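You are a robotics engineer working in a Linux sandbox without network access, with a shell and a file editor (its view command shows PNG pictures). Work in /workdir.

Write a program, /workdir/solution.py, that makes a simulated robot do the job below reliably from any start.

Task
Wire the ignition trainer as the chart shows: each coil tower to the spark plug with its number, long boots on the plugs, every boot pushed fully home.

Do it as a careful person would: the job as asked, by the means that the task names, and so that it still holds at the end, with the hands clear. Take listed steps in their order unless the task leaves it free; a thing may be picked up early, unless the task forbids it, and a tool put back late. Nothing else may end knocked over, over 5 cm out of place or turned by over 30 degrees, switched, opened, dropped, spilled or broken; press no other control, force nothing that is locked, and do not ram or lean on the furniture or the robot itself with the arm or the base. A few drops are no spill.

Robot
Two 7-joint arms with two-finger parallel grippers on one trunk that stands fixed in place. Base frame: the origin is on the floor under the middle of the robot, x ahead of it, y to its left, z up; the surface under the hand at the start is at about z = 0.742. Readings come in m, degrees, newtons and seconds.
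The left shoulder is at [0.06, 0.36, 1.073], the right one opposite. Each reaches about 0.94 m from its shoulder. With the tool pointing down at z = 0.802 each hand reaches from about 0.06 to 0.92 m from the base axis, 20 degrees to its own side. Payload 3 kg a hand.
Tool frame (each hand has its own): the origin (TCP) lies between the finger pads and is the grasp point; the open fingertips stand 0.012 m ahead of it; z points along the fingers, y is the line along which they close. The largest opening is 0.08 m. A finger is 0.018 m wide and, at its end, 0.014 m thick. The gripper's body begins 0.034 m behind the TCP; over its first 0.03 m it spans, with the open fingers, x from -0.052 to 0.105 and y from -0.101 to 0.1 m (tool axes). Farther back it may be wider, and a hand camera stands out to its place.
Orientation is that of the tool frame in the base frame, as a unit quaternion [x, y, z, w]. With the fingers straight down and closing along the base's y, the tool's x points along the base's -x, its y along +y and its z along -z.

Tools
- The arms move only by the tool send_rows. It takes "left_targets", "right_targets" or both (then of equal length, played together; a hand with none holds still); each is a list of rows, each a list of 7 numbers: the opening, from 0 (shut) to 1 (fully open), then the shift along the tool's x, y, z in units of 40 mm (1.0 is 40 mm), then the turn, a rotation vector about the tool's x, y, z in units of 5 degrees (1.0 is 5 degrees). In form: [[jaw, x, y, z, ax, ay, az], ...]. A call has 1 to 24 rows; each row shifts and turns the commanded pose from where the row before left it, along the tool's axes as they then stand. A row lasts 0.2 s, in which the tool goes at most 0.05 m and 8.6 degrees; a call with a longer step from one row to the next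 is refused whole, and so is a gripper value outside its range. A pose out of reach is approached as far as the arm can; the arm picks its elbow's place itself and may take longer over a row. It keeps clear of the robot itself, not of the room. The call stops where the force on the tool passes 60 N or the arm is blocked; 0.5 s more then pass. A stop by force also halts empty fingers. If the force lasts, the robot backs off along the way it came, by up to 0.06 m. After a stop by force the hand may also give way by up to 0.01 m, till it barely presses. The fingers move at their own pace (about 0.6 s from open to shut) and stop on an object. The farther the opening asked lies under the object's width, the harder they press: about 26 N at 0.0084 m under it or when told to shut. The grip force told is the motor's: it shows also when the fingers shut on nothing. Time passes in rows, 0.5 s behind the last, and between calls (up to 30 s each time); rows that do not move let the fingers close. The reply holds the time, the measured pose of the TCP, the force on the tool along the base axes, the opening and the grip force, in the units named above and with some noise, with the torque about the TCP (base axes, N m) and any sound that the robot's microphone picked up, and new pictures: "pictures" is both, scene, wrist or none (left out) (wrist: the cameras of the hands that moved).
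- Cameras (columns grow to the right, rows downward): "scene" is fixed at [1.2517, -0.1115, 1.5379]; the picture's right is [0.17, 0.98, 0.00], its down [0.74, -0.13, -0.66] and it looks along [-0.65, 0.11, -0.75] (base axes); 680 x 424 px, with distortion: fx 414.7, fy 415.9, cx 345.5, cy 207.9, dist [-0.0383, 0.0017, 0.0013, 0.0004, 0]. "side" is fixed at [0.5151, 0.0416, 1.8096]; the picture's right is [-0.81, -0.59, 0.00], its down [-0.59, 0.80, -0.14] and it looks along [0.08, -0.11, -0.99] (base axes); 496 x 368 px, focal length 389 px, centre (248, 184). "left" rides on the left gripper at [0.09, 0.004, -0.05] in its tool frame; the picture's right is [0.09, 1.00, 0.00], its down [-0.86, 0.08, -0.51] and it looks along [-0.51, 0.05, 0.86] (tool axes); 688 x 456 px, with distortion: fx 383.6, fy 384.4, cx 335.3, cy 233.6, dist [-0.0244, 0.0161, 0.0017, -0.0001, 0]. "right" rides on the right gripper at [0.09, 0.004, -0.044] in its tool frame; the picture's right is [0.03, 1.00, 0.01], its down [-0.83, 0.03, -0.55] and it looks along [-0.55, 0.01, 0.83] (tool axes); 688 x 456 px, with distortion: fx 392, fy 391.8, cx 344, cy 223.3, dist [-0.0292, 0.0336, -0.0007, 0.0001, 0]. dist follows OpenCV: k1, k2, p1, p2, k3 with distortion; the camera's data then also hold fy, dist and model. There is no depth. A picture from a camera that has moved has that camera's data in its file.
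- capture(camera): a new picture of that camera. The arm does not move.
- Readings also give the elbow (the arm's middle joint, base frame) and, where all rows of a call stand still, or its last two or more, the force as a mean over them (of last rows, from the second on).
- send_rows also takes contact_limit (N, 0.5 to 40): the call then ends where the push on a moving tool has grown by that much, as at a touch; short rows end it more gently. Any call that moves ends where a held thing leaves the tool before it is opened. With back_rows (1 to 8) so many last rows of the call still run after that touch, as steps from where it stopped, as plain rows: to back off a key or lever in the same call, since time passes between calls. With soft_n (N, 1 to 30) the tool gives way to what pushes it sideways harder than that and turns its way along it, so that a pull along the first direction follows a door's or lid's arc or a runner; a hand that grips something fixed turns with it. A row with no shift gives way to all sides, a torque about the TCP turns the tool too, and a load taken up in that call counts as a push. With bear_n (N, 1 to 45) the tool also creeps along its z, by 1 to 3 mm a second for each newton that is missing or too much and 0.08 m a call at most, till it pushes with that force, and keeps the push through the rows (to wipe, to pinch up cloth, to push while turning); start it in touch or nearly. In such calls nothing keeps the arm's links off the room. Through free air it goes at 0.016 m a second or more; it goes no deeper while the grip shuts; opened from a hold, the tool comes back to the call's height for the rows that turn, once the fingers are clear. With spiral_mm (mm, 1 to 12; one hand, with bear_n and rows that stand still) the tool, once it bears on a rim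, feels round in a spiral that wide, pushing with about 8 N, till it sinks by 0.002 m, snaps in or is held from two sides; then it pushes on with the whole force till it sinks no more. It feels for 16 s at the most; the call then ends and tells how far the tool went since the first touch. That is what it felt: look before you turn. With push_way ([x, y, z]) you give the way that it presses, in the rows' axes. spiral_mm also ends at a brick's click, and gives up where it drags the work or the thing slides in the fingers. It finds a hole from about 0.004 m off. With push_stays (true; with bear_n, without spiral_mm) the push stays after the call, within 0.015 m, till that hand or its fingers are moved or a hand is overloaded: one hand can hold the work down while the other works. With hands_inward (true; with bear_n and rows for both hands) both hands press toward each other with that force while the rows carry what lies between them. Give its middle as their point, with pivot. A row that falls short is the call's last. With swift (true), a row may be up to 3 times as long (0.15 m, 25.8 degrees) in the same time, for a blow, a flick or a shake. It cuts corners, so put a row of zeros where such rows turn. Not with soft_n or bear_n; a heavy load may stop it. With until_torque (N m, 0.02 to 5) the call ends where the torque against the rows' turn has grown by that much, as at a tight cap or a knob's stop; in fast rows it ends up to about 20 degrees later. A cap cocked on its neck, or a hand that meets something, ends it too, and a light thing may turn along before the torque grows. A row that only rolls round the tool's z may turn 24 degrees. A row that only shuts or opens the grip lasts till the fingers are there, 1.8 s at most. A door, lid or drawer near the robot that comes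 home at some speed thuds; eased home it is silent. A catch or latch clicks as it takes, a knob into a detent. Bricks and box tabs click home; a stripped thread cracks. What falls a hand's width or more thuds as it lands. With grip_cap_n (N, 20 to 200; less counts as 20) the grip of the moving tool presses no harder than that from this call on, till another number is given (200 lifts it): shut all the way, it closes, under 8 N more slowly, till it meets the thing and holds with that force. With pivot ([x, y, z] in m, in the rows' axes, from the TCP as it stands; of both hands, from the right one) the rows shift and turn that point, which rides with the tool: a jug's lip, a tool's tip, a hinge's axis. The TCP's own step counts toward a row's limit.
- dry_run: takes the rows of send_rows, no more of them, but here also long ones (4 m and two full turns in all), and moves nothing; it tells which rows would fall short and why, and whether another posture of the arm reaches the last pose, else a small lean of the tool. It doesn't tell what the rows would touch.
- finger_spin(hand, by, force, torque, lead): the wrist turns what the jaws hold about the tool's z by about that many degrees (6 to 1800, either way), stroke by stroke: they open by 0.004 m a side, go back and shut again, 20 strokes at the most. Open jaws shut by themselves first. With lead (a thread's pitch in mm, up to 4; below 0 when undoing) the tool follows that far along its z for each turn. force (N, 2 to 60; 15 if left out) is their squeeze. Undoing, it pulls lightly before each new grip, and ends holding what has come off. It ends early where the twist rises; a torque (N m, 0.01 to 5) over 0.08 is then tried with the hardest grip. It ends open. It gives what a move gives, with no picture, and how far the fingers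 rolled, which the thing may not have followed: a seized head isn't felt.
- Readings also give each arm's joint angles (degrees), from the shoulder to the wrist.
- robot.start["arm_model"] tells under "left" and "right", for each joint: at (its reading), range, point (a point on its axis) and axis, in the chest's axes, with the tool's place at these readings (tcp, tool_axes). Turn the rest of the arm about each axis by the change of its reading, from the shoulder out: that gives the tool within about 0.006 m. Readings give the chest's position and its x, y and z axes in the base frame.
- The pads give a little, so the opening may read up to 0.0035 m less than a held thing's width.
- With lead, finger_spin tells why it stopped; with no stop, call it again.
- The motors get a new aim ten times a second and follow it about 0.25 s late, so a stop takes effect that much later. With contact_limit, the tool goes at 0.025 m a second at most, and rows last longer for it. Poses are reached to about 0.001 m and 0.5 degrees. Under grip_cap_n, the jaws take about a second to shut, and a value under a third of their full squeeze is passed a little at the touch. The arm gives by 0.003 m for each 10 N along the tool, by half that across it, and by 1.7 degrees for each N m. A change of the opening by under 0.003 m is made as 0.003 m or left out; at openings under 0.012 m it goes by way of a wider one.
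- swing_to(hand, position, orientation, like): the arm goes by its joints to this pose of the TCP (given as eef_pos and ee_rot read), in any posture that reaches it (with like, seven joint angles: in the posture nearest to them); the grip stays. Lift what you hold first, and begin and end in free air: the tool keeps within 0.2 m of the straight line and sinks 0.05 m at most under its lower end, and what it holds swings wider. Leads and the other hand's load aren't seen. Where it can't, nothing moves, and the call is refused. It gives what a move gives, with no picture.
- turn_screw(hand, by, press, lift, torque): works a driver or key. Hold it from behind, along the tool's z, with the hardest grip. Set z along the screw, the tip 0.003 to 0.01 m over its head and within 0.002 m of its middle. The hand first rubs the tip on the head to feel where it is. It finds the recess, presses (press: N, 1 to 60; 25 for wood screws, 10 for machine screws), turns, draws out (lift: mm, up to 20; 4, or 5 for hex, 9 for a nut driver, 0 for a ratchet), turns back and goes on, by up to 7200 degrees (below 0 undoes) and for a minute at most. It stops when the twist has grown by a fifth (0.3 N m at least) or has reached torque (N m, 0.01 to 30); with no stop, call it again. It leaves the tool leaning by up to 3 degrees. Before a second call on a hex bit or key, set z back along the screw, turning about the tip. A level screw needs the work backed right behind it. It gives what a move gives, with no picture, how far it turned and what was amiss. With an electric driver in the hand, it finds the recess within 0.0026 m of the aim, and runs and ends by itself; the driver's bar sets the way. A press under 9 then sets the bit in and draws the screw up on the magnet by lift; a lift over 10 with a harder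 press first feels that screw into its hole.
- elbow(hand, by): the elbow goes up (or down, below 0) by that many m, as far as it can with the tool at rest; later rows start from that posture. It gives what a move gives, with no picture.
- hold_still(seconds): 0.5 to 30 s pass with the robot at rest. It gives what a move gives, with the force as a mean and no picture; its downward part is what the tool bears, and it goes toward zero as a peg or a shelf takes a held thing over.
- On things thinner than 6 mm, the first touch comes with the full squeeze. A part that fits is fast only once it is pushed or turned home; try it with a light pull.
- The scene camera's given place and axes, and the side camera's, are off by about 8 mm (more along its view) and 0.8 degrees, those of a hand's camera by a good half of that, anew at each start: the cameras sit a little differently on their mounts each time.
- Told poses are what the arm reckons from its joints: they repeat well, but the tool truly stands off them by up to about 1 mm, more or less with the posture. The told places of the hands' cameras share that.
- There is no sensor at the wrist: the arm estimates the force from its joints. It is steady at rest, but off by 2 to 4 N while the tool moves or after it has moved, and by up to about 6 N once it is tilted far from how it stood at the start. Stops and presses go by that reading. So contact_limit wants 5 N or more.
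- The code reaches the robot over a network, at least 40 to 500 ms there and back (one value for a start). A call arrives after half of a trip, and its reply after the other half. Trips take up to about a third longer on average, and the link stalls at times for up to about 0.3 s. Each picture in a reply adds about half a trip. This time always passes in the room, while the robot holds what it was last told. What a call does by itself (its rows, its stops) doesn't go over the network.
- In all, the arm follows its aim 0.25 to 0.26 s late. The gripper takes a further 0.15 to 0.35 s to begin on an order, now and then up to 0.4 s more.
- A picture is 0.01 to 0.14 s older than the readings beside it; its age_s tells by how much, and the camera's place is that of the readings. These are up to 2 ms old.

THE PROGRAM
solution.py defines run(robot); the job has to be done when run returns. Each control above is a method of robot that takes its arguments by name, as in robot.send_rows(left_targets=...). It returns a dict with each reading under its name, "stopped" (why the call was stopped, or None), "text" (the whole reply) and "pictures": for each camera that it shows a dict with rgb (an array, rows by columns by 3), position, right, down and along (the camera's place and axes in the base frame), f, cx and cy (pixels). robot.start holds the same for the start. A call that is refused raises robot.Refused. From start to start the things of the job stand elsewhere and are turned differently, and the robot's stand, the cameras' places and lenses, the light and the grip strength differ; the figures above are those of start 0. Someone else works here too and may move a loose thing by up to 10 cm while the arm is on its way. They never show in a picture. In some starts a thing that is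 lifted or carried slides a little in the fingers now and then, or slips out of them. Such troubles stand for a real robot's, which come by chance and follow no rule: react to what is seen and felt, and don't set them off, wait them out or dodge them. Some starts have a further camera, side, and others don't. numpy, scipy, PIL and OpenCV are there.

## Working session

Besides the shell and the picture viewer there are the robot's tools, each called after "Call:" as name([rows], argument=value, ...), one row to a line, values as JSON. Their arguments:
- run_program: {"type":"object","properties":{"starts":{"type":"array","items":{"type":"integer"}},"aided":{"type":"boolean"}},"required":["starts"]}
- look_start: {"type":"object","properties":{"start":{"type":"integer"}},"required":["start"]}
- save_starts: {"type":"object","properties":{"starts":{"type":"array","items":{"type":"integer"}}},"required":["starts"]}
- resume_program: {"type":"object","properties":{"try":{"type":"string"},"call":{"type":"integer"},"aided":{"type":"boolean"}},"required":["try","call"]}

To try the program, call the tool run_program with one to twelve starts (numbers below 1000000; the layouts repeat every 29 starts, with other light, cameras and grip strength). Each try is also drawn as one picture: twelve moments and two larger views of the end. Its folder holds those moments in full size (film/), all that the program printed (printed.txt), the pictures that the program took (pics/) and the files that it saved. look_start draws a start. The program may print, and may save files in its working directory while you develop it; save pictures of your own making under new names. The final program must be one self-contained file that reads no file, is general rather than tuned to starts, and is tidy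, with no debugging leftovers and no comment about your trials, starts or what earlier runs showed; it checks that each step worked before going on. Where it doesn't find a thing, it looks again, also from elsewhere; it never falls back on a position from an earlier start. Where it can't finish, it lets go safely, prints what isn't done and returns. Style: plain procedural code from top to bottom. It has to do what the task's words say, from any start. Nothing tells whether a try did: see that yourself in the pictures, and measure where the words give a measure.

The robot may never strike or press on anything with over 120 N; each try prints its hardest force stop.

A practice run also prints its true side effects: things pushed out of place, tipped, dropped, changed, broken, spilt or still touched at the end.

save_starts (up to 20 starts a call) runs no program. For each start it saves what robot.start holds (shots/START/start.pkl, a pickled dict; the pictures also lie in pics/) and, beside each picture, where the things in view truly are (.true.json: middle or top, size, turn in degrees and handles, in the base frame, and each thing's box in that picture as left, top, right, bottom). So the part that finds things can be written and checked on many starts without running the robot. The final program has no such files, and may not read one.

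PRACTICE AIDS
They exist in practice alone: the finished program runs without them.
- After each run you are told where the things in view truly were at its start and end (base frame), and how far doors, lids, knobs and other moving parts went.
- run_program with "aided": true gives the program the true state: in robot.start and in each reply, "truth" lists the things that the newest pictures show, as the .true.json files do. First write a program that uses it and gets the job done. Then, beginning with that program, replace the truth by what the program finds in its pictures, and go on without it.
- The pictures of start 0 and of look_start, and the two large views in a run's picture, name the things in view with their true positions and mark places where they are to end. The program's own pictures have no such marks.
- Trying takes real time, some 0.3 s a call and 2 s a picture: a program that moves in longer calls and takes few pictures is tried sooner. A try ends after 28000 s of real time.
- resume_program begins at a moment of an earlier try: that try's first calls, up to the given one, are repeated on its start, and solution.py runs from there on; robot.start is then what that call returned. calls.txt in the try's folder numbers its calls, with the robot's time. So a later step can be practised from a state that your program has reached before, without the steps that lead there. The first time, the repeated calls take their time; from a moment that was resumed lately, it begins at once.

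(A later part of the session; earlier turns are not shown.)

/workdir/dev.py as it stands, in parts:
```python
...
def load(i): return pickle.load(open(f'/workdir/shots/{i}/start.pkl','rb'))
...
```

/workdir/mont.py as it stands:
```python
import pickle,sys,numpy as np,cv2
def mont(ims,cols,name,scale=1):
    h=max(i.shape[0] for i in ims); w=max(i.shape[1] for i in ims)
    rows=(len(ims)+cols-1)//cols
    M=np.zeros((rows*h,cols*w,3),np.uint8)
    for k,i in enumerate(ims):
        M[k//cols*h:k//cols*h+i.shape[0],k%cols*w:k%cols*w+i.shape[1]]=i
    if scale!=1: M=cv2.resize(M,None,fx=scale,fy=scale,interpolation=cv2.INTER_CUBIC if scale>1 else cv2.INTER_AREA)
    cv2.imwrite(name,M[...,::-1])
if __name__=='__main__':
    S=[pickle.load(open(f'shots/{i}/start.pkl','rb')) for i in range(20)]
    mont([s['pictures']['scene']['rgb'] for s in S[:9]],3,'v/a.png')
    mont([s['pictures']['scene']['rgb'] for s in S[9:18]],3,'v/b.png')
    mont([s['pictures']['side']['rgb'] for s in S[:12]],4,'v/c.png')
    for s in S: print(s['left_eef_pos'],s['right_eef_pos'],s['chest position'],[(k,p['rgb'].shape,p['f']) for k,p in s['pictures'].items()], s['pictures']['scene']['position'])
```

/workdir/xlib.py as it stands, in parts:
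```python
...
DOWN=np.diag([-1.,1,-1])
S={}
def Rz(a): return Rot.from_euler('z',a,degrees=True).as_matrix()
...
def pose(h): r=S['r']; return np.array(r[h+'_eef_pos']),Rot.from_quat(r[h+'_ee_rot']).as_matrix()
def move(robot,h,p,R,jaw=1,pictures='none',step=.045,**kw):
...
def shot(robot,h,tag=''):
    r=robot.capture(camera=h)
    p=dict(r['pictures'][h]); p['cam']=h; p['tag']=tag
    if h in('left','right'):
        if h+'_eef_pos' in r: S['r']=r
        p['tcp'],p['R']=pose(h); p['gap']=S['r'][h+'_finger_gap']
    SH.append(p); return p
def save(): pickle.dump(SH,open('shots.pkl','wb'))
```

```bash
cd /workdir; cut -c1-330 runs/003_start4/printed.txt | sed "s/'stops so far[^']*'//" | head -42; python -c "
from dev import *
SH=pickle.load(open('runs/003_start4/shots.pkl','rb'))
mont([SH[k]['rgb'] for k in (1,2,4,5,6,7,8,11,12)],3,'v/a.png',.8)
"
```

```text
move right [ 0.45 -0.5   1.05] err [-0.7 -0.3  0.2] [-0.2292 -0.1146  0.1146] None [-0.1, 0.2, -0.1] [-7.6, -22.3, -11.8, 144.8, -5.1, 57.2, -15.7] 0.0799 1.6
move left [ 0.4879 -0.0387  0.8437] err [ 0.5879 -0.1186  0.5   ] [0.2769 0.2036 0.2122] None [2.2, 1.3, 1.6] [23.9, 27.5, 19.0, 119.1, -15.0, 35.9, -54.5] 0.0356 5.0
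move left [ 0.4879 -0.0387  0.7937] err [-0.1121 -0.9186 -0.1   ] [-0.3693 -0.2715  0.0521] None [0.9, -0.3, 0.8] [25.7, 33.7, 16.5, 118.4, -18.2, 29.7, -52.0] 0.0356 6.3
move left [ 0.4879 -0.0387  0.7582] err [ 0.0879  0.5814 -0.4   ] [ 0.1602 -0.0244 -0.3606] None [3.0, -0.4, -1.0] [27.1, 38.4, 14.5, 116.7, -19.9, 27.3, -50.5] 0.0356 7.9
shut [-120.8  -19.5  -38.7] F [ 2.5 -0.8 -0.9] [0.13, 0.46, -0.03] 0.0187 32.1 None 9.4 []
move left [ 0.4879 -0.0387  0.8437] err [-0.5121 -0.4186  0.3   ] [ 0.0679 -0.0923 -0.1082] None [1.0, 0.7, -0.5] [23.3, 27.5, 19.5, 119.4, -15.3, 35.5, -53.9] 0.0187 10.7
move left [0.5784 0.008  0.8515] err [ 0.6368 -0.6014 -0.1   ] [-0.3436 -0.0138  0.2269] None [-0.4, 1.6, 1.1] [36.1, 30.7, -2.0, 109.8, 1.2, 39.7, 37.9] 0.0187 14.3
move left [0.5853 0.0086 0.8015] err [-0.4408  0.7392 -0.1   ] [ 0.229   0.0092 -0.1167] None [0.6, 1.4, 2.6] [36.5, 37.0, -2.8, 108.2, 3.3, 34.8, 36.3] 0.0187 15.4
move right [ 0.5583 -0.1541  0.7965] err [ 0.6449  0.5241 -0.2   ] [-0.047  -0.1087 -0.0482] None [0.1, -0.3, -1.3] [21.1, 30.3, -8.3, 124.5, 76.7, 50.2, -145.7] 0.0799 19.0
['stopped', 'text', 'time', 'left_eef_pos', 'left_ee_rot', 'left_force', 'left_wrist_torque', 'left_finger_gap', 'left_gripper_force', 'left_joint angles', 'left_elbow', 'right_eef_pos', 'right_ee_rot', 'right_force', 'right_wrist_torque', 'right_finger_gap', 'right_gripper_force', 'right_joint angles', 'right_elbow', "right joi
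push [-17.5  19.    4.4] F [0.9 1.1 0.8] [-0.06, 0.07, 0.07] 0.0187 32.5 None 20.4 []
push [-14.4  19.4   4.7] F [-0.2  1.3 -0.1] [-0.08, -0.06, 0.12] 0.0187 32.2 None 21.6 []
push [-11.2  19.6   4.5] F [-0.5 -0.9  0. ] [0.13, 0.0, 0.14] 0.0187 32.7 None 22.9 []
push [-9.2 19.4  4.1] F [-3.6  0.1 -0.6] [-0.02, -0.04, 0.07] 0.0187 32.0 None 24.1 []
push [-7.1 19.2  4.2] F [-6.8  0.1 -1.4] [0.02, 0.03, 0.07] 0.0187 32.2 None 25.3 []
push [-4.3 19.3  3.7] F [-6.9  0.4 -1.6] [0.03, 0.02, 0.02] 0.0187 32.1 None 26.6 []
push [-2.4 19.3  3.6] F [-10.    1.9  -1. ] [0.0, 0.06, -0.01] 0.0187 31.7 None 27.8 []
push [-1.6 19.2  3.6] F [-14.4   1.9   0.6] [-0.02, 0.03, -0.03] 0.0187 32.2 None 29.0 []
push [ 0.5 19.1  3.6] F [-16.2   4.7   1.1] [-0.09, 0.1, 0.04] 0.0187 32.2 None 30.3 []
push [ 3.5 19.2  3.6] F [-18.6   5.1   3.6] [-0.1, 0.02, 0.05] 0.0187 31.9 None 31.5 ['heard: snap']
push [ 3.8 19.   3.6] F [-24.5   6.9   4. ] [-0.13, 0.05, 0.09] 0.0187 32.0 None 32.7 []
push [ 4.  19.   3.5] F [-32.3   8.1   6.1] [-0.07, 0.04, 0.14] 0.0187 32.1 None 34.0 []
push [ 3.9 19.   3.5] F [-40.3  10.2   6.4] [-0.12, 0.15, 0.13] 0.0187 32.5 None 35.2 []
push [ 5.1 18.9  3.4] F [-44.2  12.1   7.3] [-0.04, 0.33, 0.1] 0.0187 31.5 None 36.4 []
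pull [ 5.2 18.9  3.4] F [-39.8  10.    6.2] [-0.02, 0.35, 0.11] 0.0187 32.0 None 38.1 []
pull [ 5.2 18.9  3.4] F [-34.2   9.6   4.7] [-0.07, 0.41, 0.07] 0.0187 32.1 None 39.3 []
pull [ 5.2 18.9  3.4] F [-28.4   7.    2.9] [-0.07, 0.43, 0.05] 0.0187 31.7 None 40.5 []
pull [ 5.1 18.9  3.4] F [-22.8   6.6   1.6] [-0.1, 0.42, 0.03] 0.0187 32.2 None 41.8 []
pull [ 5.1 19.   3.4] F [-16.6   3.9  -0.2] [-0.1, 0.41, -0.01] 0.0187 31.7 None 43.0 []
open [ 5.1 19.   3.4] F [ 0.2  1.1 -0.8] [-0.12, 0.05, 0.0] 0.0259 0.1 None 45.4 []
move left [0.6104 0.0106 0.8599] err [4.9 1.5 1.5] [ 0.2795 -1.2505  0.0023] None [2.2, -0.3, -0.9] [34.9, 33.5, -3.1, 103.2, 2.7, 43.2, 34.9] 0.0259 46.4
move right [ 0.45 -0.5   1.05] err [0.6 1.1 0.8] [ 0.3438 -0.3438 -0.3438] None [0.0, 0.1, 0.3] [-7.6, -22.5, -11.4, 145.0, -5.4, 56.8, -15.6] 0.0799 50.8
move left [ 0.4487 -0.0041  0.8437] err [-0.0542 -0.29   -0.4   ] [-0.3196  0.0538 -0.1289] None [1.5, 0.7, -0.2] [21.9, 20.8, 20.2, 130.7, -14.4, 30.2, -55.7] 0.0356 54.6
move left [ 0.4487 -0.0041  0.7937] err [-0.3542  0.21    0.4   ] [ 0.3194 -0.0537  0.1906] None [0.8, -0.2, 2.3] [23.9, 27.8, 17.3, 129.2, -18.4, 25.4, -53.3] 0.0356 55.9
move left [ 0.4487 -0.0041  0.7582] err [ 0.3458 -0.19    4.2   ] [ 0.0933  0.0665 -0.1289] None [3.6, 1.9, 9.3] [26.0, 32.5, 14.6, 127.6, -21.0, 22.1, -51.0] 0.0356 57.5
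shut [-157.2   17.5  -33.6] F [2.  1.9 2.2] [-0.15, 0.4, 0.04] 0.0 24.6 None 59.0 []
move left [ 0.4487 -0.0041  0.8437] err [ 0.5458 -0.29   -4.4   ] [-0.0933 -0.0665 -0.1289] None [2.5, 1.1, -0.3] [21.3, 21.6, 20.6, 130.4, -15.1, 30.1, -55.2] 0.0 61.0
move left [0.5341 0.166  0.8525] err [ 0.4023 -0.0692 -0.7   ] [-0.3436 -0.0138 -0.0021] None [1.3, -0.2, 0.3] [23.8, 15.9, -1.4, 134.9, 0.2, 29.2, 26.9] 0.0 65.7
move left [0.5411 0.1665 0.8025] err [-0.0753  0.2714  0.2   ] [ 0.2245  0.1237 -0.1167] None [0.3, 1.8, -0.4] [24.4, 23.7, -2.3, 132.9, 2.9, 23.4, 24.4] 0.0 66.7
move right [0.5454 0.0064 0.7965] err [ -2.1888 -18.361    9.8   ] [1.3295 1.03   3.1735] stopped in row 13 (right hand): the force on the tool passed its limit at 269 N (the readings are from after the stop); the commanded pose is now the measured one [-1.7, -2.2, 1.6] [33.0, 32.0, -3.1, 119.3, 85.1, 39.5, -134.9] 0.0796 70.3
['stopped', 'text', 'time', 'left_eef_pos', 'left_ee_rot', 'left_force', 'left_wrist_torque', 'left_finger_gap', 'left_gripper_force', 'left_joint angles', 'left_elbow', 'right_eef_pos', 'right_ee_rot', 'right_force', 'right_wrist_torque', 'right_finger_gap', 'right_gripper_force', 'right_joint angles', 'right_elbow', "right joi
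push [-48.8 180.1   6.4] F [0.8 1.8 1.3] [-0.13, 0.22, -0.08] 0.0 25.2 None 71.8 []
```

View /workdir/v/a.png

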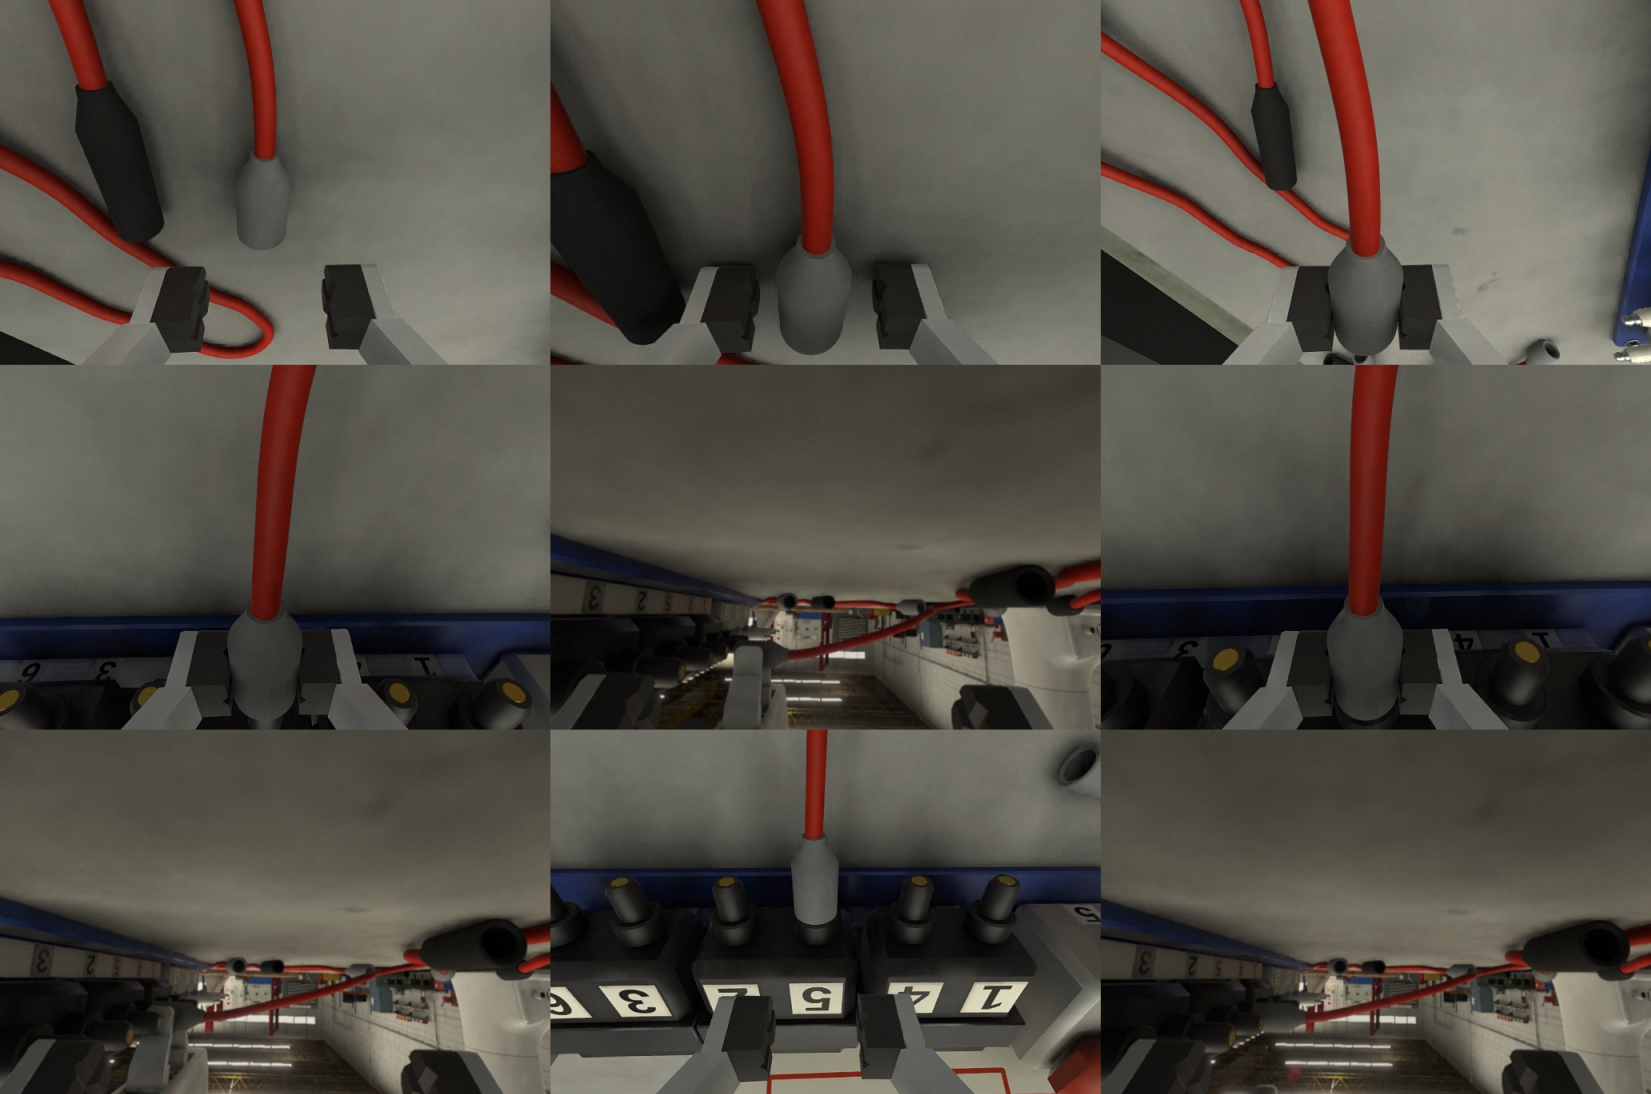

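View /workdir/runs/003_start4/film.png

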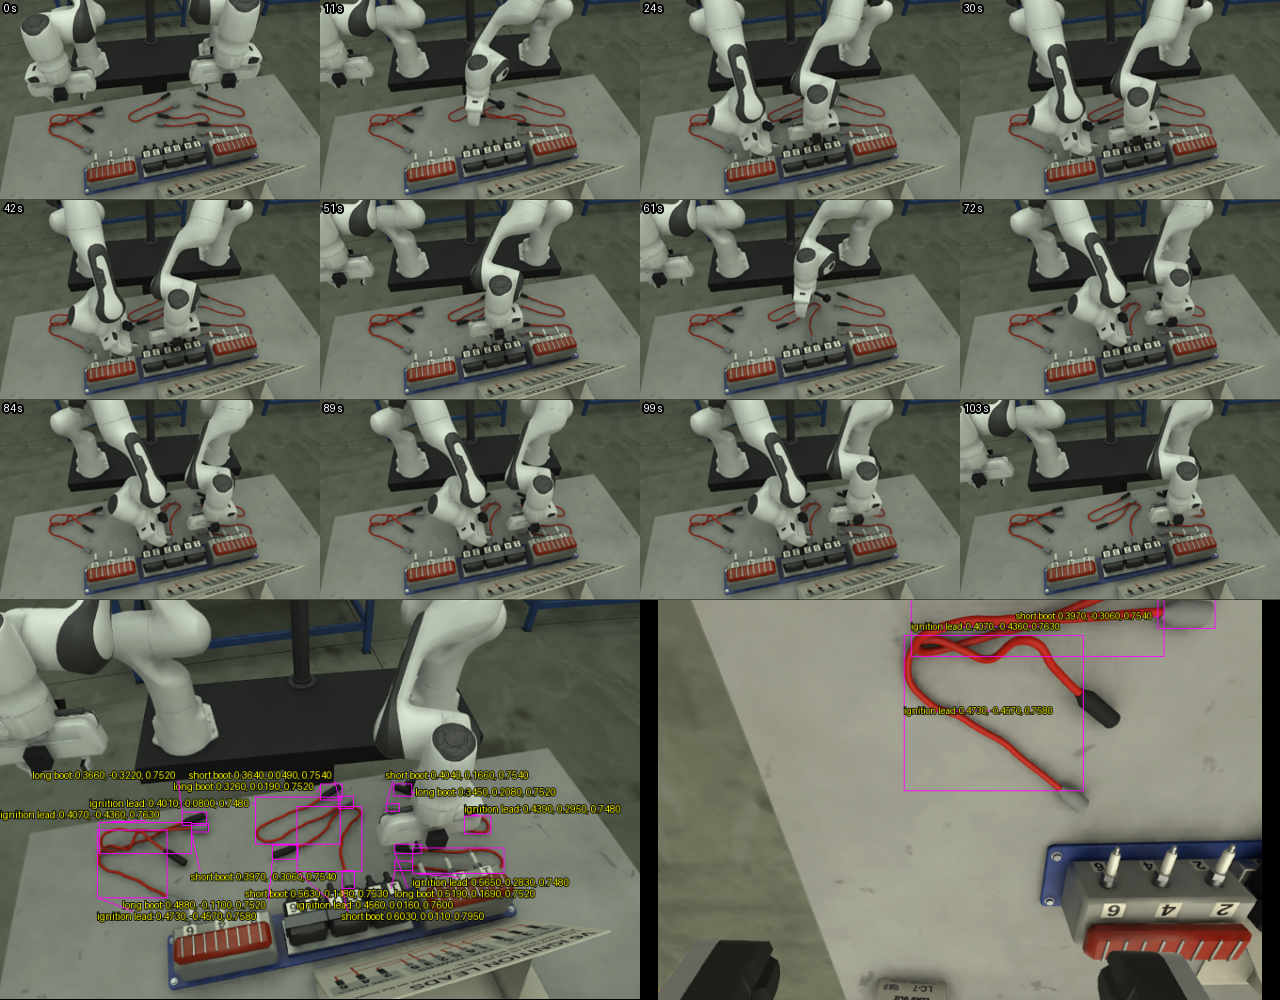

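```bash
cd /workdir; grep -n "" runs/003_start4/calls.txt | sed -n '44,52p' | cut -c1-150; cat > x3.py <<'E'
T0=np.array([0.6053,-0.0089,0.745])+Rz(np.degrees(.08))@[.0015,0,.0505]; RT=Rz(np.degrees(.08))
def st(h,tag=''):
    r=S['r']; p,R=pose(h)
    extra=[l for l in r['text'].split('\n') if not l.startswith(('left','right','chest','time'))]
    print(tag,np.round(RT.T@(p-T0)*1000,1),'F',np.round(RT.T@r[h+'_force'],1),r[h+'_wrist_torque'],r[h+'_finger_gap'],r[h+'_gripper_force'],r['stopped'],r['time'],extra)
def rows(robot,h,rw,tag='',**kw):
    S['r']=robot.send_rows(**{h+'_targets':rw},**kw); st(h,tag)
def boot(robot,k):
    r=robot.capture(camera='scene'); SH.append(r['pictures']['scene']); t=r['truth']; 
    shot(robot,'side')
    c=np.array(t[k]['centre']); cs=np.array(t[k//3*3]['corners']); L=t[k]['size'][2]
    tail=cs[np.argmin(abs(np.linalg.norm(cs-c,axis=1)-L/2))]
    print(t[k//3*3:k//3*3+3],list(r))
    d=(c-tail)[:2]; return c[:2],d/np.linalg.norm(d),L
def pick(robot,h,k,off):
    c,d,L=boot(robot,k); zt=.7437
    yaw=np.degrees(np.arctan2(d[1],d[0])); R=Rz(yaw)@DOWN; g=c+d*(L/2-off)
    move(robot,h,[*g,zt+.06],R,.45); shot(robot,h)
    move(robot,h,[*g,zt+.0145],R,.45,step=.01,contact_limit=10)
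    rows(robot,h,[[0,0,0,0,0,0,0]],'shut')
    move(robot,h,[*g,zt+.06],R,0); shot(robot,h)
def drop(robot,h):
    p,R=pose(h); move(robot,h,[*p[:2],.766],R,0,step=.01,contact_limit=10)
    rows(robot,h,[[.5,0,0,0,0,0,0]],'open')
    move(robot,h,[*p[:2],.9],R,.5);move(robot,h,[.45,.3,1.05],DOWN,.5)
def run(robot):
    S['r']=robot.hold_still(seconds=.5); h='left'; zt=.7437
    move(robot,h,[.45,.3,1.05],DOWN,.5)
    pick(robot,h,13,.03)
    move(robot,h,[.40,-.05,.84],Rz(-90)@DOWN,0,step=.02)
    move(robot,h,[.22,-.0,.84],Rz(-160)@DOWN,0,step=.02); shot(robot,'side')
    move(robot,h,[.34,-.1,.84],Rz(-120)@DOWN,0,step=.02); shot(robot,'side')
    drop(robot,h)
    pick(robot,h,13,.03)
    G=lambda x,dy=0,dz=0: T0+RT@[-.0125-.03+x,.18+dy,.0145-.0085+dz]
    move(robot,h,G(-.03,0,.05),RT@DOWN,0,step=.02); 
    move(robot,h,G(-.008),RT@DOWN,0,step=.02); shot(robot,h)
    for k in range(18):
        rows(robot,h,[[0,-.004/.04,0,0,0,0,0],[0]*7,[0]*7],'push')
        if np.linalg.norm(S['r'][h+'_force'])>38: break
    shot(robot,h)
    for k in range(6): rows(robot,h,[[0,.003/.04,0,0,0,0,0],[0]*7,[0]*7],'pull')
    rows(robot,h,[[.32,0,0,0,0,0,0]],'open')
    p,R=pose(h); move(robot,h,p+[0,0,.06],R,.32); shot(robot,h)
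    move(robot,h,[.45,.5,1.05],DOWN,.5)
    pick(robot,h,2,.012)
    p,R=pose(h)
    for z in(.1,.2,.3):
        move(robot,h,p+[0,0,z],Rz(20)@R,0,step=.02); shot(robot,'side')
    move(robot,h,[.45,.25,1.05],DOWN,0,step=.02); shot(robot,'side')
    move(robot,h,[.55,.25,.82],DOWN,0,step=.02); shot(robot,'side'); shot(robot,'scene')
    save()
E
cat xlib.py x3.py > solution.py
```

```text
44:44 50.8 s send_rows
45:45 50.9 s capture
46:46 54.6 s send_rows
47:47 54.8 s capture
48:48 55.9 s send_rows
49:49 56.0 s capture
50:50 57.5 s send_rows
51:51 57.7 s capture
52:52 59.0 s send_rows
```

Call:
resume_program(try="003_start4", call=45, aided=true)

```text
start 4: the program ran to its end; ended at 147 s after 73 calls; force stops 0; side effects: ig lead1 b is still touched; picture: runs/004_start4/film.png
truly, at the start (base frame, m): ignition lead middle [0.439, 0.295, 0.748]; long boot middle [0.345, 0.208, 0.752], turned -144.0 degrees; short boot middle [0.404, 0.166, 0.753], turned 114.0 degrees; ignition lead middle [0.406, -0.077, 0.748]; long boot middle [0.326, 0.019, 0.752], turned -120.0 degrees; short boot middle [0.39, 0.061, 0.753], turned 127.0 degrees; ignition lead middle [0.407, -0.436, 0.763]; long boot middle [0.366, -0.322, 0.752], turned 18.0 degrees; short boot middle [0.397, -0.306, 0.754], turned 0.0 degrees; ignition lead middle [0.565, 0.283, 0.748]; long boot middle [0.519, 0.169, 0.752], turned -17.0 degrees; short boot middle [0.563, 0.148, 0.753], turned 92.0 degrees; ignition lead middle [0.485, 0.105, 0.748]; long boot middle [0.448, -0.006, 0.752], turned -64.0 degrees; short boot middle [0.49, -0.032, 0.753], turned 81.0 degrees; ignition lead middle [0.473, -0.457, 0.758]
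truly, at the end (base frame, m): ignition lead middle [0.386, 0.266, 0.769]; long boot middle [0.353, 0.114, 0.752], turned -177.0 degrees; short boot middle [0.543, 0.251, 0.815], turned 107.0 degrees; ignition lead middle [0.401, -0.079, 0.748]; long boot middle [0.326, 0.019, 0.752], turned 169.0 degrees; short boot middle [0.364, 0.05, 0.754], turned 166.0 degrees; ignition lead middle [0.407, -0.436, 0.763]; long boot middle [0.366, -0.322, 0.752], turned 18.0 degrees; short boot middle [0.397, -0.306, 0.754], turned 0.0 degrees; ignition lead middle [0.565, 0.283, 0.748]; long boot middle [0.519, 0.169, 0.752], turned 167.0 degrees; short boot middle [0.563, 0.148, 0.753], turned 92.0 degrees; ignition lead middle [0.485, 0.087, 0.775]; long boot middle [0.581, 0.17, 0.796], turned 93.0 degrees; short boot middle [0.603, 0.01, 0.796], turned -101.0 degrees; ignition lead middle [0.473, -0.457, 0.758]
 117.4 []
pull [-12.1 180.1   4.2] F [ 5.3 -0.8 -6.2] [-0.12, 0.34, -0.16] 0.0158 31.7 None 118.7 []
pull [-12.1 180.1   4.1] F [14.  -3.4 -9.1] [-0.18, 0.33, -0.19] 0.0158 31.8 None 119.9 []
open [-12.  180.1   4.2] F [ 0.9  1.4 -0.4] [-0.13, 0.21, -0.15] 0.0259 0.1 None 121.5 []
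move left [0.5804 0.1698 0.8597] err [-4.3 -0.3  1.9] [-0.1145 -0.0048  0.0002] None [0.9, 1.6, 0.5] [32.8, 19.7, -12.2, 127.4, 7.2, 33.4, 20.1] 0.0259 122.6
move left [0.45 0.5  1.05] err [ 0.5  0.7 -0.3] [ 0.2292 -0.1146 -0.1146] None [2.2, -1.1, -1.7] [12.8, -25.3, -31.1, 144.4, -14.7, 58.5, -7.9] 0.04 125.2
[{'name': 'ignition lead', 'centre': [0.439, 0.296, 0.748], 'corners': [[0.465, 0.382, 0.747], [0.361, 0.23, 0.752], [0.411, 0.181, 0.754], [0.495, 0.371, 0.747]], 'top_z': 0.754}, {'name': 'long boot', 'centre': [0.345, 0.208, 0.752], 'size': [0.017, 0.017, 0.058], 'yaw': -128.0, 'tilt': 90, 'foot_top_z': [0.744, 0.76]}, {'name': 'short boot', 'centre': [0.403, 0.166, 0.754], 'size': [0.019, 0.019, 0.038], 'yaw': 43.0, 'tilt': 90, 'foot_top_z': [0.744, 0.763]}] ['stopped', 'text', 'taken', 'truth', 'pictures']
move left [0.3997 0.1598 0.8037] err [-1.4059  0.0765 -0.8   ] [0.5503 0.1965 0.3341] None [0.5, 1.5, -0.4] [50.6, 11.8, -16.7, 155.9, 13.8, 13.7, -97.6] 0.036 129.3
move left [0.3997 0.1598 0.7582] err [-0.4059  0.6765 -0.1   ] [-0.1376 -0.2162 -0.3341] None [1.3, 1.6, -0.5] [43.2, 21.1, -7.0, 153.2, 25.6, 6.3, -106.5] 0.036 131.9
shut [-193.4  185.2  -37.3] F [ 1.3  1.4 -0.4] [-0.09, 0.19, -0.03] 0.0187 32.3 None 133.2 []
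move left [0.3997 0.1598 0.8037] err [0.1941 0.3765 0.4   ] [-0.0786 -0.3144  0.0786] None [2.2, -0.7, -0.3] [51.2, 11.7, -17.2, 155.9, 16.2, 13.2, -99.6] 0.0187 134.2
move left [0.3999 0.1602 0.9041] err [-0.3 -0.5  0.1] [-0.0831  0.3259 -0.1237] None [2.1, 1.1, -1.5] [54.3, -8.9, -25.1, 157.1, -7.5, 31.1, -62.1] 0.0187 136.1
move left [0.3999 0.1602 1.0041] err [ 0.  -0.2  0.3] [ 0.2289  0.1411 -0.0381] None [1.6, 0.8, -2.5] [54.7, -23.6, -24.5, 151.7, -12.1, 50.6, -58.3] 0.0187 137.9
move left [0.3999 0.1602 1.1041] err [-0.7 -0.1 -0.2] [ 0.0441 -0.1708 -0.0378] None [0.9, 0.4, -1.8] [55.2, -31.2, -22.0, 142.3, -11.7, 67.1, -57.4] 0.0187 139.8
move left [0.45 0.25 1.05] err [1.3 0.2 0.1] [ 0.1146 -0.2292  0.3438] None [0.0, -0.4, 0.3] [31.0, -24.2, -14.7, 146.2, -7.0, 57.3, 21.0] 0.0187 143.2
move left [0.55 0.25 0.82] err [-0.3  0.3  0.2] [ 0.2292 -0.1146 -0.2292] None [1.4, 1.8, -0.6] [27.4, 19.9, -13.4, 136.5, 11.5, 24.3, 4.5] 0.0187 146.6
```

```bash
cd /workdir; grep -E "^(push|pull|shut|\[\{)" runs/004_start4/printed.txt | cut -c1-290 | head -30; python -c "
from dev import *
SH=pickle.load(open('runs/004_start4/shots.pkl','rb'))
print([(k,p.get('cam')) for k,p in enumerate(SH)])
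mont([p['rgb'] for p in SH if p.get('cam')=='side'][:12]+[cv2.resize(SH[k]['rgb'],(496,329)) for k in(8,10)],4,'v/a.png',.9)
"
```

```text
[{'name': 'ignition lead', 'centre': [0.454, 0.022, 0.762], 'corners': [[0.401, 0.092, 0.753], [0.379, 0.07, 0.748], [0.465, -0.081, 0.752], [0.586, 0.009, 0.796]], 'top_z': 0.796}, {'name': 'long boot', 'centre': [0.469, -0.107, 0.752], 'size': [0.017, 0.017, 0.058], 'yaw': -170.0, 'tilt'
shut [-143.9  -85.9  -32.3] F [2.4 1.4 1.9] [-0.24, 0.32, 0.09] 0.0162 32.0 None 62.1 []
[{'name': 'ignition lead', 'centre': [0.435, 0.027, 0.77], 'corners': [[0.41, 0.103, 0.767], [0.377, 0.082, 0.765], [0.357, -0.081, 0.755], [0.586, 0.009, 0.796]], 'top_z': 0.796}, {'name': 'long boot', 'centre': [0.342, -0.103, 0.753], 'size': [0.017, 0.017, 0.058], 'yaw': -68.0, 'tilt': 
shut [-270.4  -71.7  -38. ] F [1.7 0.9 2.2] [0.01, 0.11, 0.11] 0.0158 31.9 None 89.5 []
push [-46.3 180.2   6.5] F [ 0.1 -0.2  0.3] [-0.04, -0.07, 0.23] 0.0158 32.4 None 97.5 []
push [-42.6 180.4   6.5] F [ 0.5 -0.1  0.9] [-0.05, -0.01, 0.16] 0.0158 31.9 None 98.7 []
push [-38.1 180.2   6.3] F [ 1.9  0.7 -0.7] [-0.16, 0.24, 0.14] 0.0158 32.0 None 100.0 []
push [-34.  180.2   6.3] F [ 1.6 -0.  -0.3] [-0.09, 0.19, 0.1] 0.0158 31.5 None 101.2 []
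push [-30.4 180.2   5.9] F [ 0.9 -0.4  0.1] [0.03, 0.17, 0.07] 0.0158 32.0 None 102.4 []
push [-28.2 180.1   5.7] F [-5.1  0.9  1. ] [-0.05, 0.17, 0.08] 0.0158 32.3 None 103.7 []
push [-24.4 180.1   5.4] F [-6.2  1.  -0.6] [-0.22, 0.13, 0.02] 0.0158 31.6 None 104.9 []
push [-21.5 180.4   5.3] F [-9.9 -0.8  0.3] [0.0, 0.08, 0.02] 0.0158 32.2 None 106.1 []
push [-20.8 180.1   5.3] F [-17.7   1.4   2.7] [-0.09, 0.1, 0.0] 0.0158 31.9 None 107.3 []
push [-17.3 179.8   5.2] F [-20.3   2.5   3.6] [-0.02, -0.03, -0.02] 0.0158 31.9 None 108.6 []
push [-13.1 180.    5. ] F [-18.7   1.6   2.1] [-0.12, 0.06, -0.08] 0.0158 31.9 None 109.8 ['heard: snap']
push [-12.5 179.9   4.8] F [-28.1   2.3   3.5] [-0.12, 0.13, -0.04] 0.0158 32.0 None 111.0 []
push [-12.2 179.8   4.5] F [-38.    3.2   6.6] [-0.14, 0.3, -0.05] 0.0158 32.1 None 112.3 []
pull [-12.1 179.8   4.3] F [-30.2   3.1   4.5] [-0.15, 0.25, -0.06] 0.0158 31.8 None 113.7 []
pull [-12.  180.1   4.3] F [-21.1   2.5   2. ] [-0.09, 0.3, -0.11] 0.0158 32.1 None 115.0 []
pull [-12.  180.1   4.3] F [-12.3   0.2  -0.9] [-0.13, 0.29, -0.13] 0.0158 32.0 None 116.2 []
pull [-12.1 180.1   4.2] F [-3.5 -0.4 -3.5] [-0.11, 0.32, -0.14] 0.0158 31.9 None 117.4 []
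pull [-12.1 180.1   4.2] F [ 5.3 -0.8 -6.2] [-0.12, 0.34, -0.16] 0.0158 31.7 None 118.7 []
pull [-12.1 180.1   4.1] F [14.  -3.4 -9.1] [-0.18, 0.33, -0.19] 0.0158 31.8 None 119.9 []
[{'name': 'ignition lead', 'centre': [0.439, 0.296, 0.748], 'corners': [[0.465, 0.382, 0.747], [0.361, 0.23, 0.752], [0.411, 0.181, 0.754], [0.495, 0.371, 0.747]], 'top_z': 0.754}, {'name': 'long boot', 'centre': [0.345, 0.208, 0.752], 'size': [0.017, 0.017, 0.058], 'yaw': -128.0, 'tilt': 
shut [-193.4  185.2  -37.3] F [ 1.3  1.4 -0.4] [-0.09, 0.19, -0.03] 0.0187 32.3 None 133.2 []
[(0, None), (1, 'side'), (2, 'left'), (3, 'left'), (4, 'side'), (5, 'side'), (6, None), (7, 'side'), (8, 'left'), (9, 'left'), (10, 'left'), (11, 'left'), (12, 'left'), (13, None), (14, 'side'), (15, 'left'), (16, 'left'), (17, 'side'), (18, 'side'), (19, 'side'), (20, 'side'), (21, 'side'), (22, 'scene')]
```

View /workdir/v/a.png

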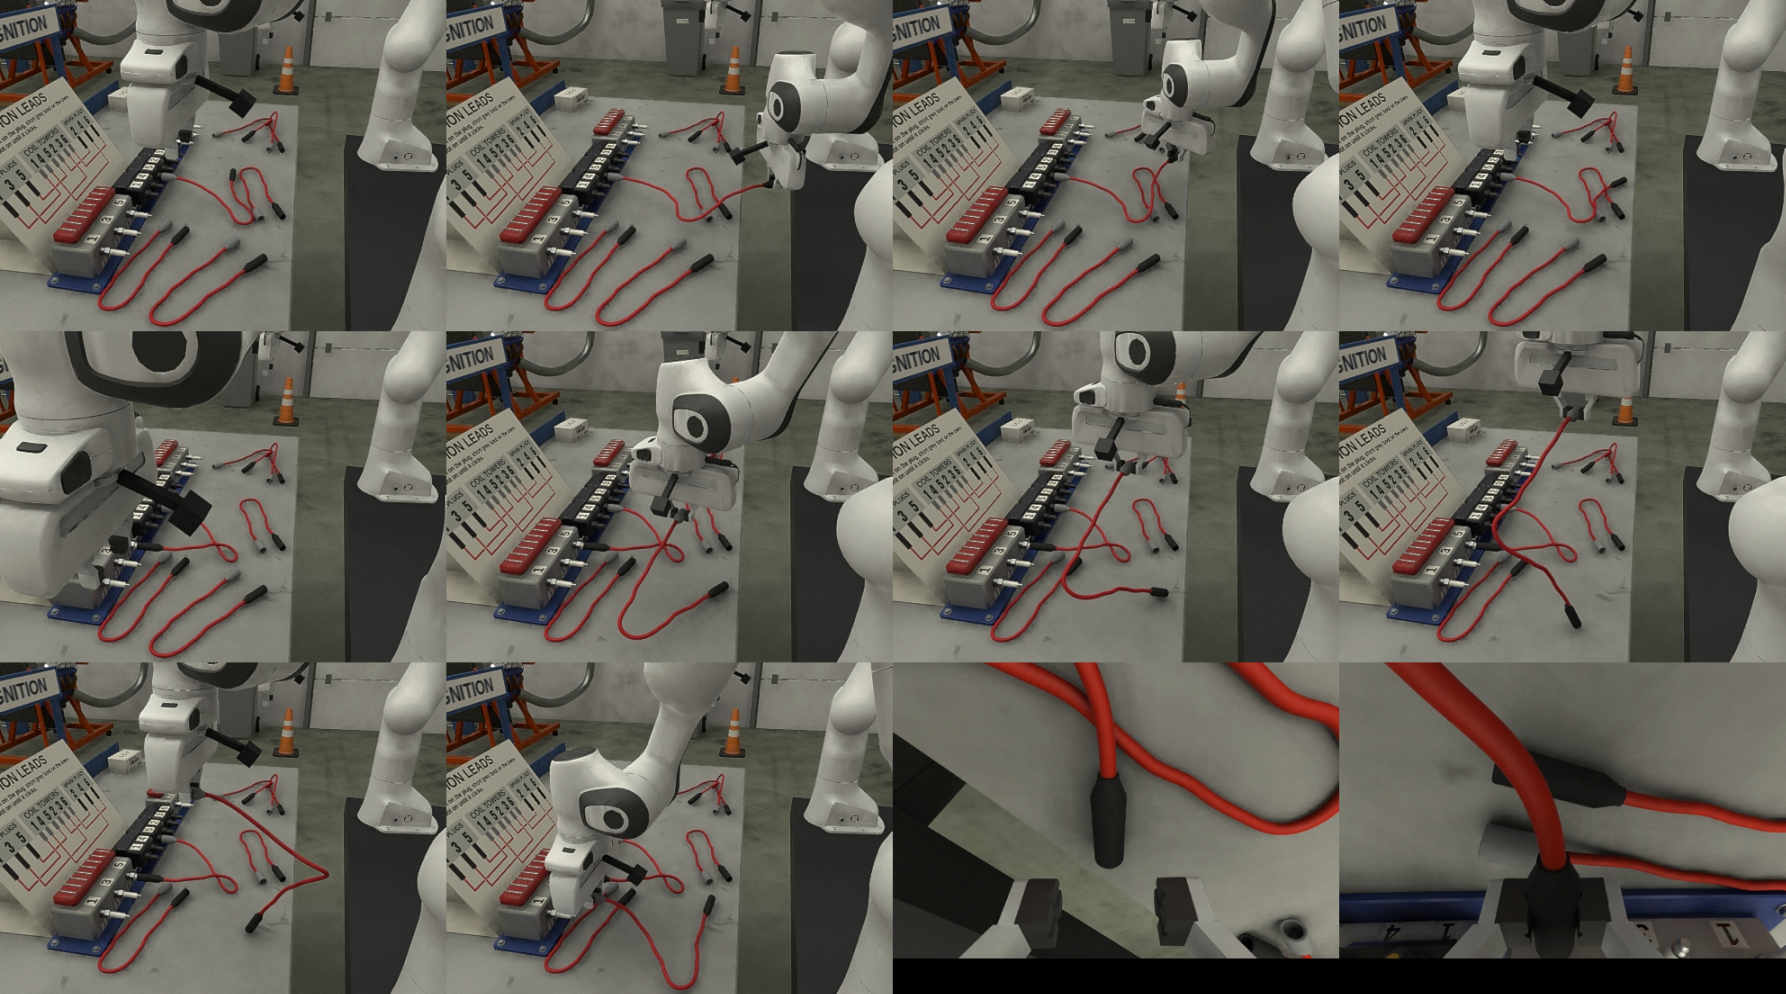

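```bash
cd /workdir; sed -n '1,/^def run/p' x3.py | head -n -1 > x3lib.py; cat > x4.py <<'E'
def plug(robot,h,long,y,dy=0,dz=0,steps=1):
    off,tip,r,dep=(.03,-.0125,.0085,.03) if long else (.012,0,.0095,.016)
    G=lambda x,up=0: T0+RT@[tip-off+x,y+dy,.0145-r+dz+up-.001]
    p,R=pose(h); rv=Rot.from_matrix(R.T@RT@DOWN).as_rotvec()
    for k in range(1,steps+1):
        move(robot,h,p+(G(-.02,.04)-p)*k/steps,R@Rot.from_rotvec(rv*k/steps).as_matrix(),0,step=.025); st(h,'carry')
        if steps>1: shot(robot,'side')
        if np.linalg.norm(S['r'][h+'_force'])>14: return
    move(robot,h,G(-.005),RT@DOWN,0,step=.02); shot(robot,h)
    rows(robot,h,[[0,-.013/.04,0,0,0,0,0],[0]*7,[0]*7],'enter')
    if np.linalg.norm(S['r'][h+'_force'])<14:
        rows(robot,h,[[0,-(dep+.003)/.04/6,0,0,0,0,0]]*6+[[0]*7]*2,'push')
    rows(robot,h,[[0,.008/.04,0,0,0,0,0],[0]*7,[0]*7],'relax')
    rows(robot,h,[[.32,0,0,0,0,0,0]],'open')
    p,R=pose(h); move(robot,h,p+[0,0,.06],R,.32); shot(robot,h)
    move(robot,h,[.45,.2,1.1],DOWN,.5)
def run(robot):
    S['r']=robot.start; h='left'
    move(robot,'right',[.45,-.5,1.05],DOWN)
    pick(robot,h,1,.03)
    plug(robot,h,True,.24,dz=.003)
    pick(robot,h,2,.012)
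    plug(robot,h,False,-.064,dy=.002,steps=6)
    shot(robot,'side');shot(robot,'scene')
    save()
E
cat xlib.py x3lib.py x4.py > solution.py
```

```text
(no output)
```

Call:
run_program(starts=[4], aided=true)

```text
start 4: the program ran to its end; ended at 53 s after 49 calls; force stops 0; side effects: none; picture: runs/005_start4/film.png
truly, at the start (base frame, m): ignition lead middle [0.439, 0.295, 0.748]; long boot middle [0.345, 0.208, 0.752], turned -144.0 degrees; short boot middle [0.404, 0.166, 0.753], turned 114.0 degrees; ignition lead middle [0.406, -0.077, 0.748]; long boot middle [0.326, 0.019, 0.752], turned -120.0 degrees; short boot middle [0.39, 0.061, 0.753], turned 127.0 degrees; ignition lead middle [0.407, -0.436, 0.763]; long boot middle [0.366, -0.322, 0.752], turned 18.0 degrees; short boot middle [0.397, -0.306, 0.754], turned 0.0 degrees; ignition lead middle [0.565, 0.283, 0.748]; long boot middle [0.519, 0.169, 0.752], turned -17.0 degrees; short boot middle [0.563, 0.148, 0.753], turned 92.0 degrees; ignition lead middle [0.485, 0.105, 0.748]; long boot middle [0.448, -0.006, 0.752], turned -64.0 degrees; short boot middle [0.49, -0.032, 0.753], turned 81.0 degrees; ignition lead middle [0.473, -0.457, 0.758]
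truly, at the end (base frame, m): ignition lead middle [0.455, 0.224, 0.764]; long boot middle [0.577, 0.23, 0.796], turned -108.0 degrees; short boot middle [0.525, 0.111, 0.754], turned -120.0 degrees; ignition lead middle [0.406, -0.077, 0.748]; long boot middle [0.326, 0.019, 0.752], turned -109.0 degrees; short boot middle [0.391, 0.06, 0.754], turned 149.0 degrees; ignition lead middle [0.407, -0.436, 0.763]; long boot middle [0.366, -0.322, 0.752], turned 18.0 degrees; short boot middle [0.397, -0.306, 0.754], turned 0.0 degrees; ignition lead middle [0.566, 0.283, 0.748]; long boot middle [0.523, 0.168, 0.752], turned 11.0 degrees; short boot middle [0.563, 0.148, 0.753], turned 79.0 degrees; ignition lead middle [0.485, 0.104, 0.748]; long boot middle [0.442, -0.005, 0.752], turned 49.0 degrees; short boot middle [0.489, -0.032, 0.754], turned 47.0 degrees; ignition lead middle [0.473, -0.457, 0.758]
 [ 0.162 -0.162 -0.081] None [1.4, -1.3, -0.2] [41.8, 18.1, -7.9, 143.5, 8.2, 18.7, -63.4] 0.0184 34.6
move left [0.4724 0.0801 0.8095] err [0.508  0.3399 0.2   ] [-0.2734 -0.2237  0.3054] None [1.7, 2.3, -1.1] [45.9, 20.8, -10.4, 137.1, 10.0, 22.3, -47.6] 0.0184 35.8
carry [-126.3   99.6   14.2] F [ 1.9  2.2 -1.1] [-0.3, 0.08, 0.05] 0.0184 31.8 None 35.8 []
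move left [0.4939 0.0494 0.8155] err [0.2159 0.0797 0.3   ] [-0.0865  0.1792 -0.2645] None [0.3, 2.6, -0.4] [49.7, 24.1, -13.1, 129.9, 11.8, 27.2, -31.0] 0.0184 37.4
carry [-107.7   67.1   20.3] F [ 0.5  2.6 -0.4] [-0.25, 0.03, 0.0] 0.0184 32.1 None 37.4 []
move left [0.5154 0.0188 0.8215] err [-0.3761  0.3196  0.2   ] [-0.1997 -0.1676  0.4034] None [0.7, 2.1, -0.4] [53.0, 27.7, -15.5, 122.9, 13.7, 30.8, -15.5] 0.0184 38.7
carry [-89.3  35.1  26.2] F [ 0.9  2.  -0.4] [-0.16, 0.13, 0.06] 0.0184 32.3 None 38.7 []
move left [ 0.5369 -0.0119  0.8275] err [ 0.3318  0.3594 -0.9   ] [0.1357 0.4386 0.016 ] None [2.3, 1.9, 1.6] [56.6, 32.3, -18.9, 114.3, 17.4, 36.4, -0.7] 0.0184 40.2
carry [-69.6   2.9  31.1] F [2.4 1.7 1.6] [-0.07, 0.19, -0.01] 0.0184 32.1 None 40.2 []
move left [ 0.5584 -0.0425  0.8335] err [-0.1602 -0.7007  0.4   ] [ 0.2774 -0.2575 -0.0306] None [0.9, 1.7, -0.6] [58.9, 36.6, -21.1, 106.3, 19.6, 40.3, 15.4] 0.0184 41.5
carry [-51.2 -30.4  38.4] F [ 1.   1.6 -0.6] [0.02, 0.28, -0.1] 0.0184 31.9 None 41.5 []
move left [ 0.5799 -0.0731  0.8395] err [0.0477 0.2391 0.8   ] [ 0.1145  0.0046 -0.0021] None [1.5, 1.6, -0.2] [60.1, 41.9, -23.3, 96.4, 21.6, 46.2, 31.6] 0.0184 42.8
carry [-31.9 -61.8  44.8] F [ 1.6  1.5 -0.2] [-0.03, 0.32, -0.07] 0.0184 32.0 None 42.8 []
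move left [ 0.5948 -0.0719  0.7995] err [-0.3043  0.3404 -1.    ] [-0.0046  0.1145 -0.2312] None [0.4, 2.2, 1.0] [58.5, 48.2, -22.8, 92.3, 24.5, 44.5, 29.7] 0.0184 44.2
enter [-11.9 -61.9   2.2] F [-20.5   5.8   3.5] [0.1, 0.01, -0.12] 0.0184 31.9 None 45.6 []
relax [-11.9 -61.8   2.9] F [ 0.   0.5 -0.3] [0.22, 0.19, -0.21] 0.0184 31.8 None 46.9 []
open [-11.9 -61.8   3. ] F [ 0.3 -0.1  0.3] [0.21, 0.21, -0.15] 0.0274 5.6 None 48.3 []
move left [ 0.5999 -0.0713  0.8585] err [ 0.2 -0.3  0.6] [ 0.      0.     -0.1145] stopped in row 2 (left hand): the held thing left the tool; the commanded pose is now the measured one [1.7, 1.3, 1.3] [59.1, 42.5, -24.4, 92.3, 21.5, 49.8, 31.1] 0.0256 49.5
move left [0.45 0.2  1.1 ] err [-0.4 -0.7 -0.2] [0.2292 0.     0.    ] None [2.3, 0.9, -0.3] [58.6, -28.0, -32.5, 138.2, -15.8, 66.7, 35.7] 0.0396 52.2
```

```bash
cd /workdir; grep -E "^(push|enter|relax|shut|\[\{)" runs/005_start4/printed.txt | cut -c1-200 | head -7; python -c "
from dev import *
SH=pickle.load(open('runs/005_start4/shots.pkl','rb'))
s=[p['rgb'] for p in SH if p.get('cam')=='side']; l=[cv2.resize(p['rgb'],(496,329)) for p in SH if p.get('cam')=='left']
mont([s[k] for k in (1,3,5,7,8)]+l[-4:],3,'v/a.png',1)
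"
```

```text
[{'name': 'ignition lead', 'centre': [0.439, 0.295, 0.748], 'corners': [[0.466, 0.382, 0.747], [0.36, 0.23, 0.752], [0.411, 0.181, 0.753], [0.495, 0.37, 0.747]], 'top_z': 0.753}, {'name': 'long boot',
shut [-242.8  237.2  -37.3] F [0.7 0.7 0.6] [-0.05, 0.23, -0.07] 0.0162 32.6 None 9.8 []
enter [-35.2 239.9   8. ] F [0.  1.6 1. ] [-0.12, -0.01, -0.05] 0.0162 32.2 None 17.8 []
push [-11.4 240.3   6.3] F [-28.4   2.    6.5] [0.05, 0.05, 0.01] 0.0162 31.8 None 20.1 ['heard: snap']
relax [-11.4 240.3   6.2] F [-3.8  0.3 -1.3] [0.02, 0.16, -0.02] 0.0162 32.5 None 21.3 []
[{'name': 'ignition lead', 'centre': [0.453, 0.248, 0.766], 'corners': [[0.414, 0.326, 0.761], [0.394, 0.303, 0.764], [0.451, 0.135, 0.754], [0.549, 0.228, 0.796]], 'top_z': 0.796}, {'name': 'long boo
shut [-145.8  131.1  -32.9] F [ 1.7  1.5 -0.1] [-0.03, 0.24, -0.02] 0.0184 32.2 None 33.7 []
```

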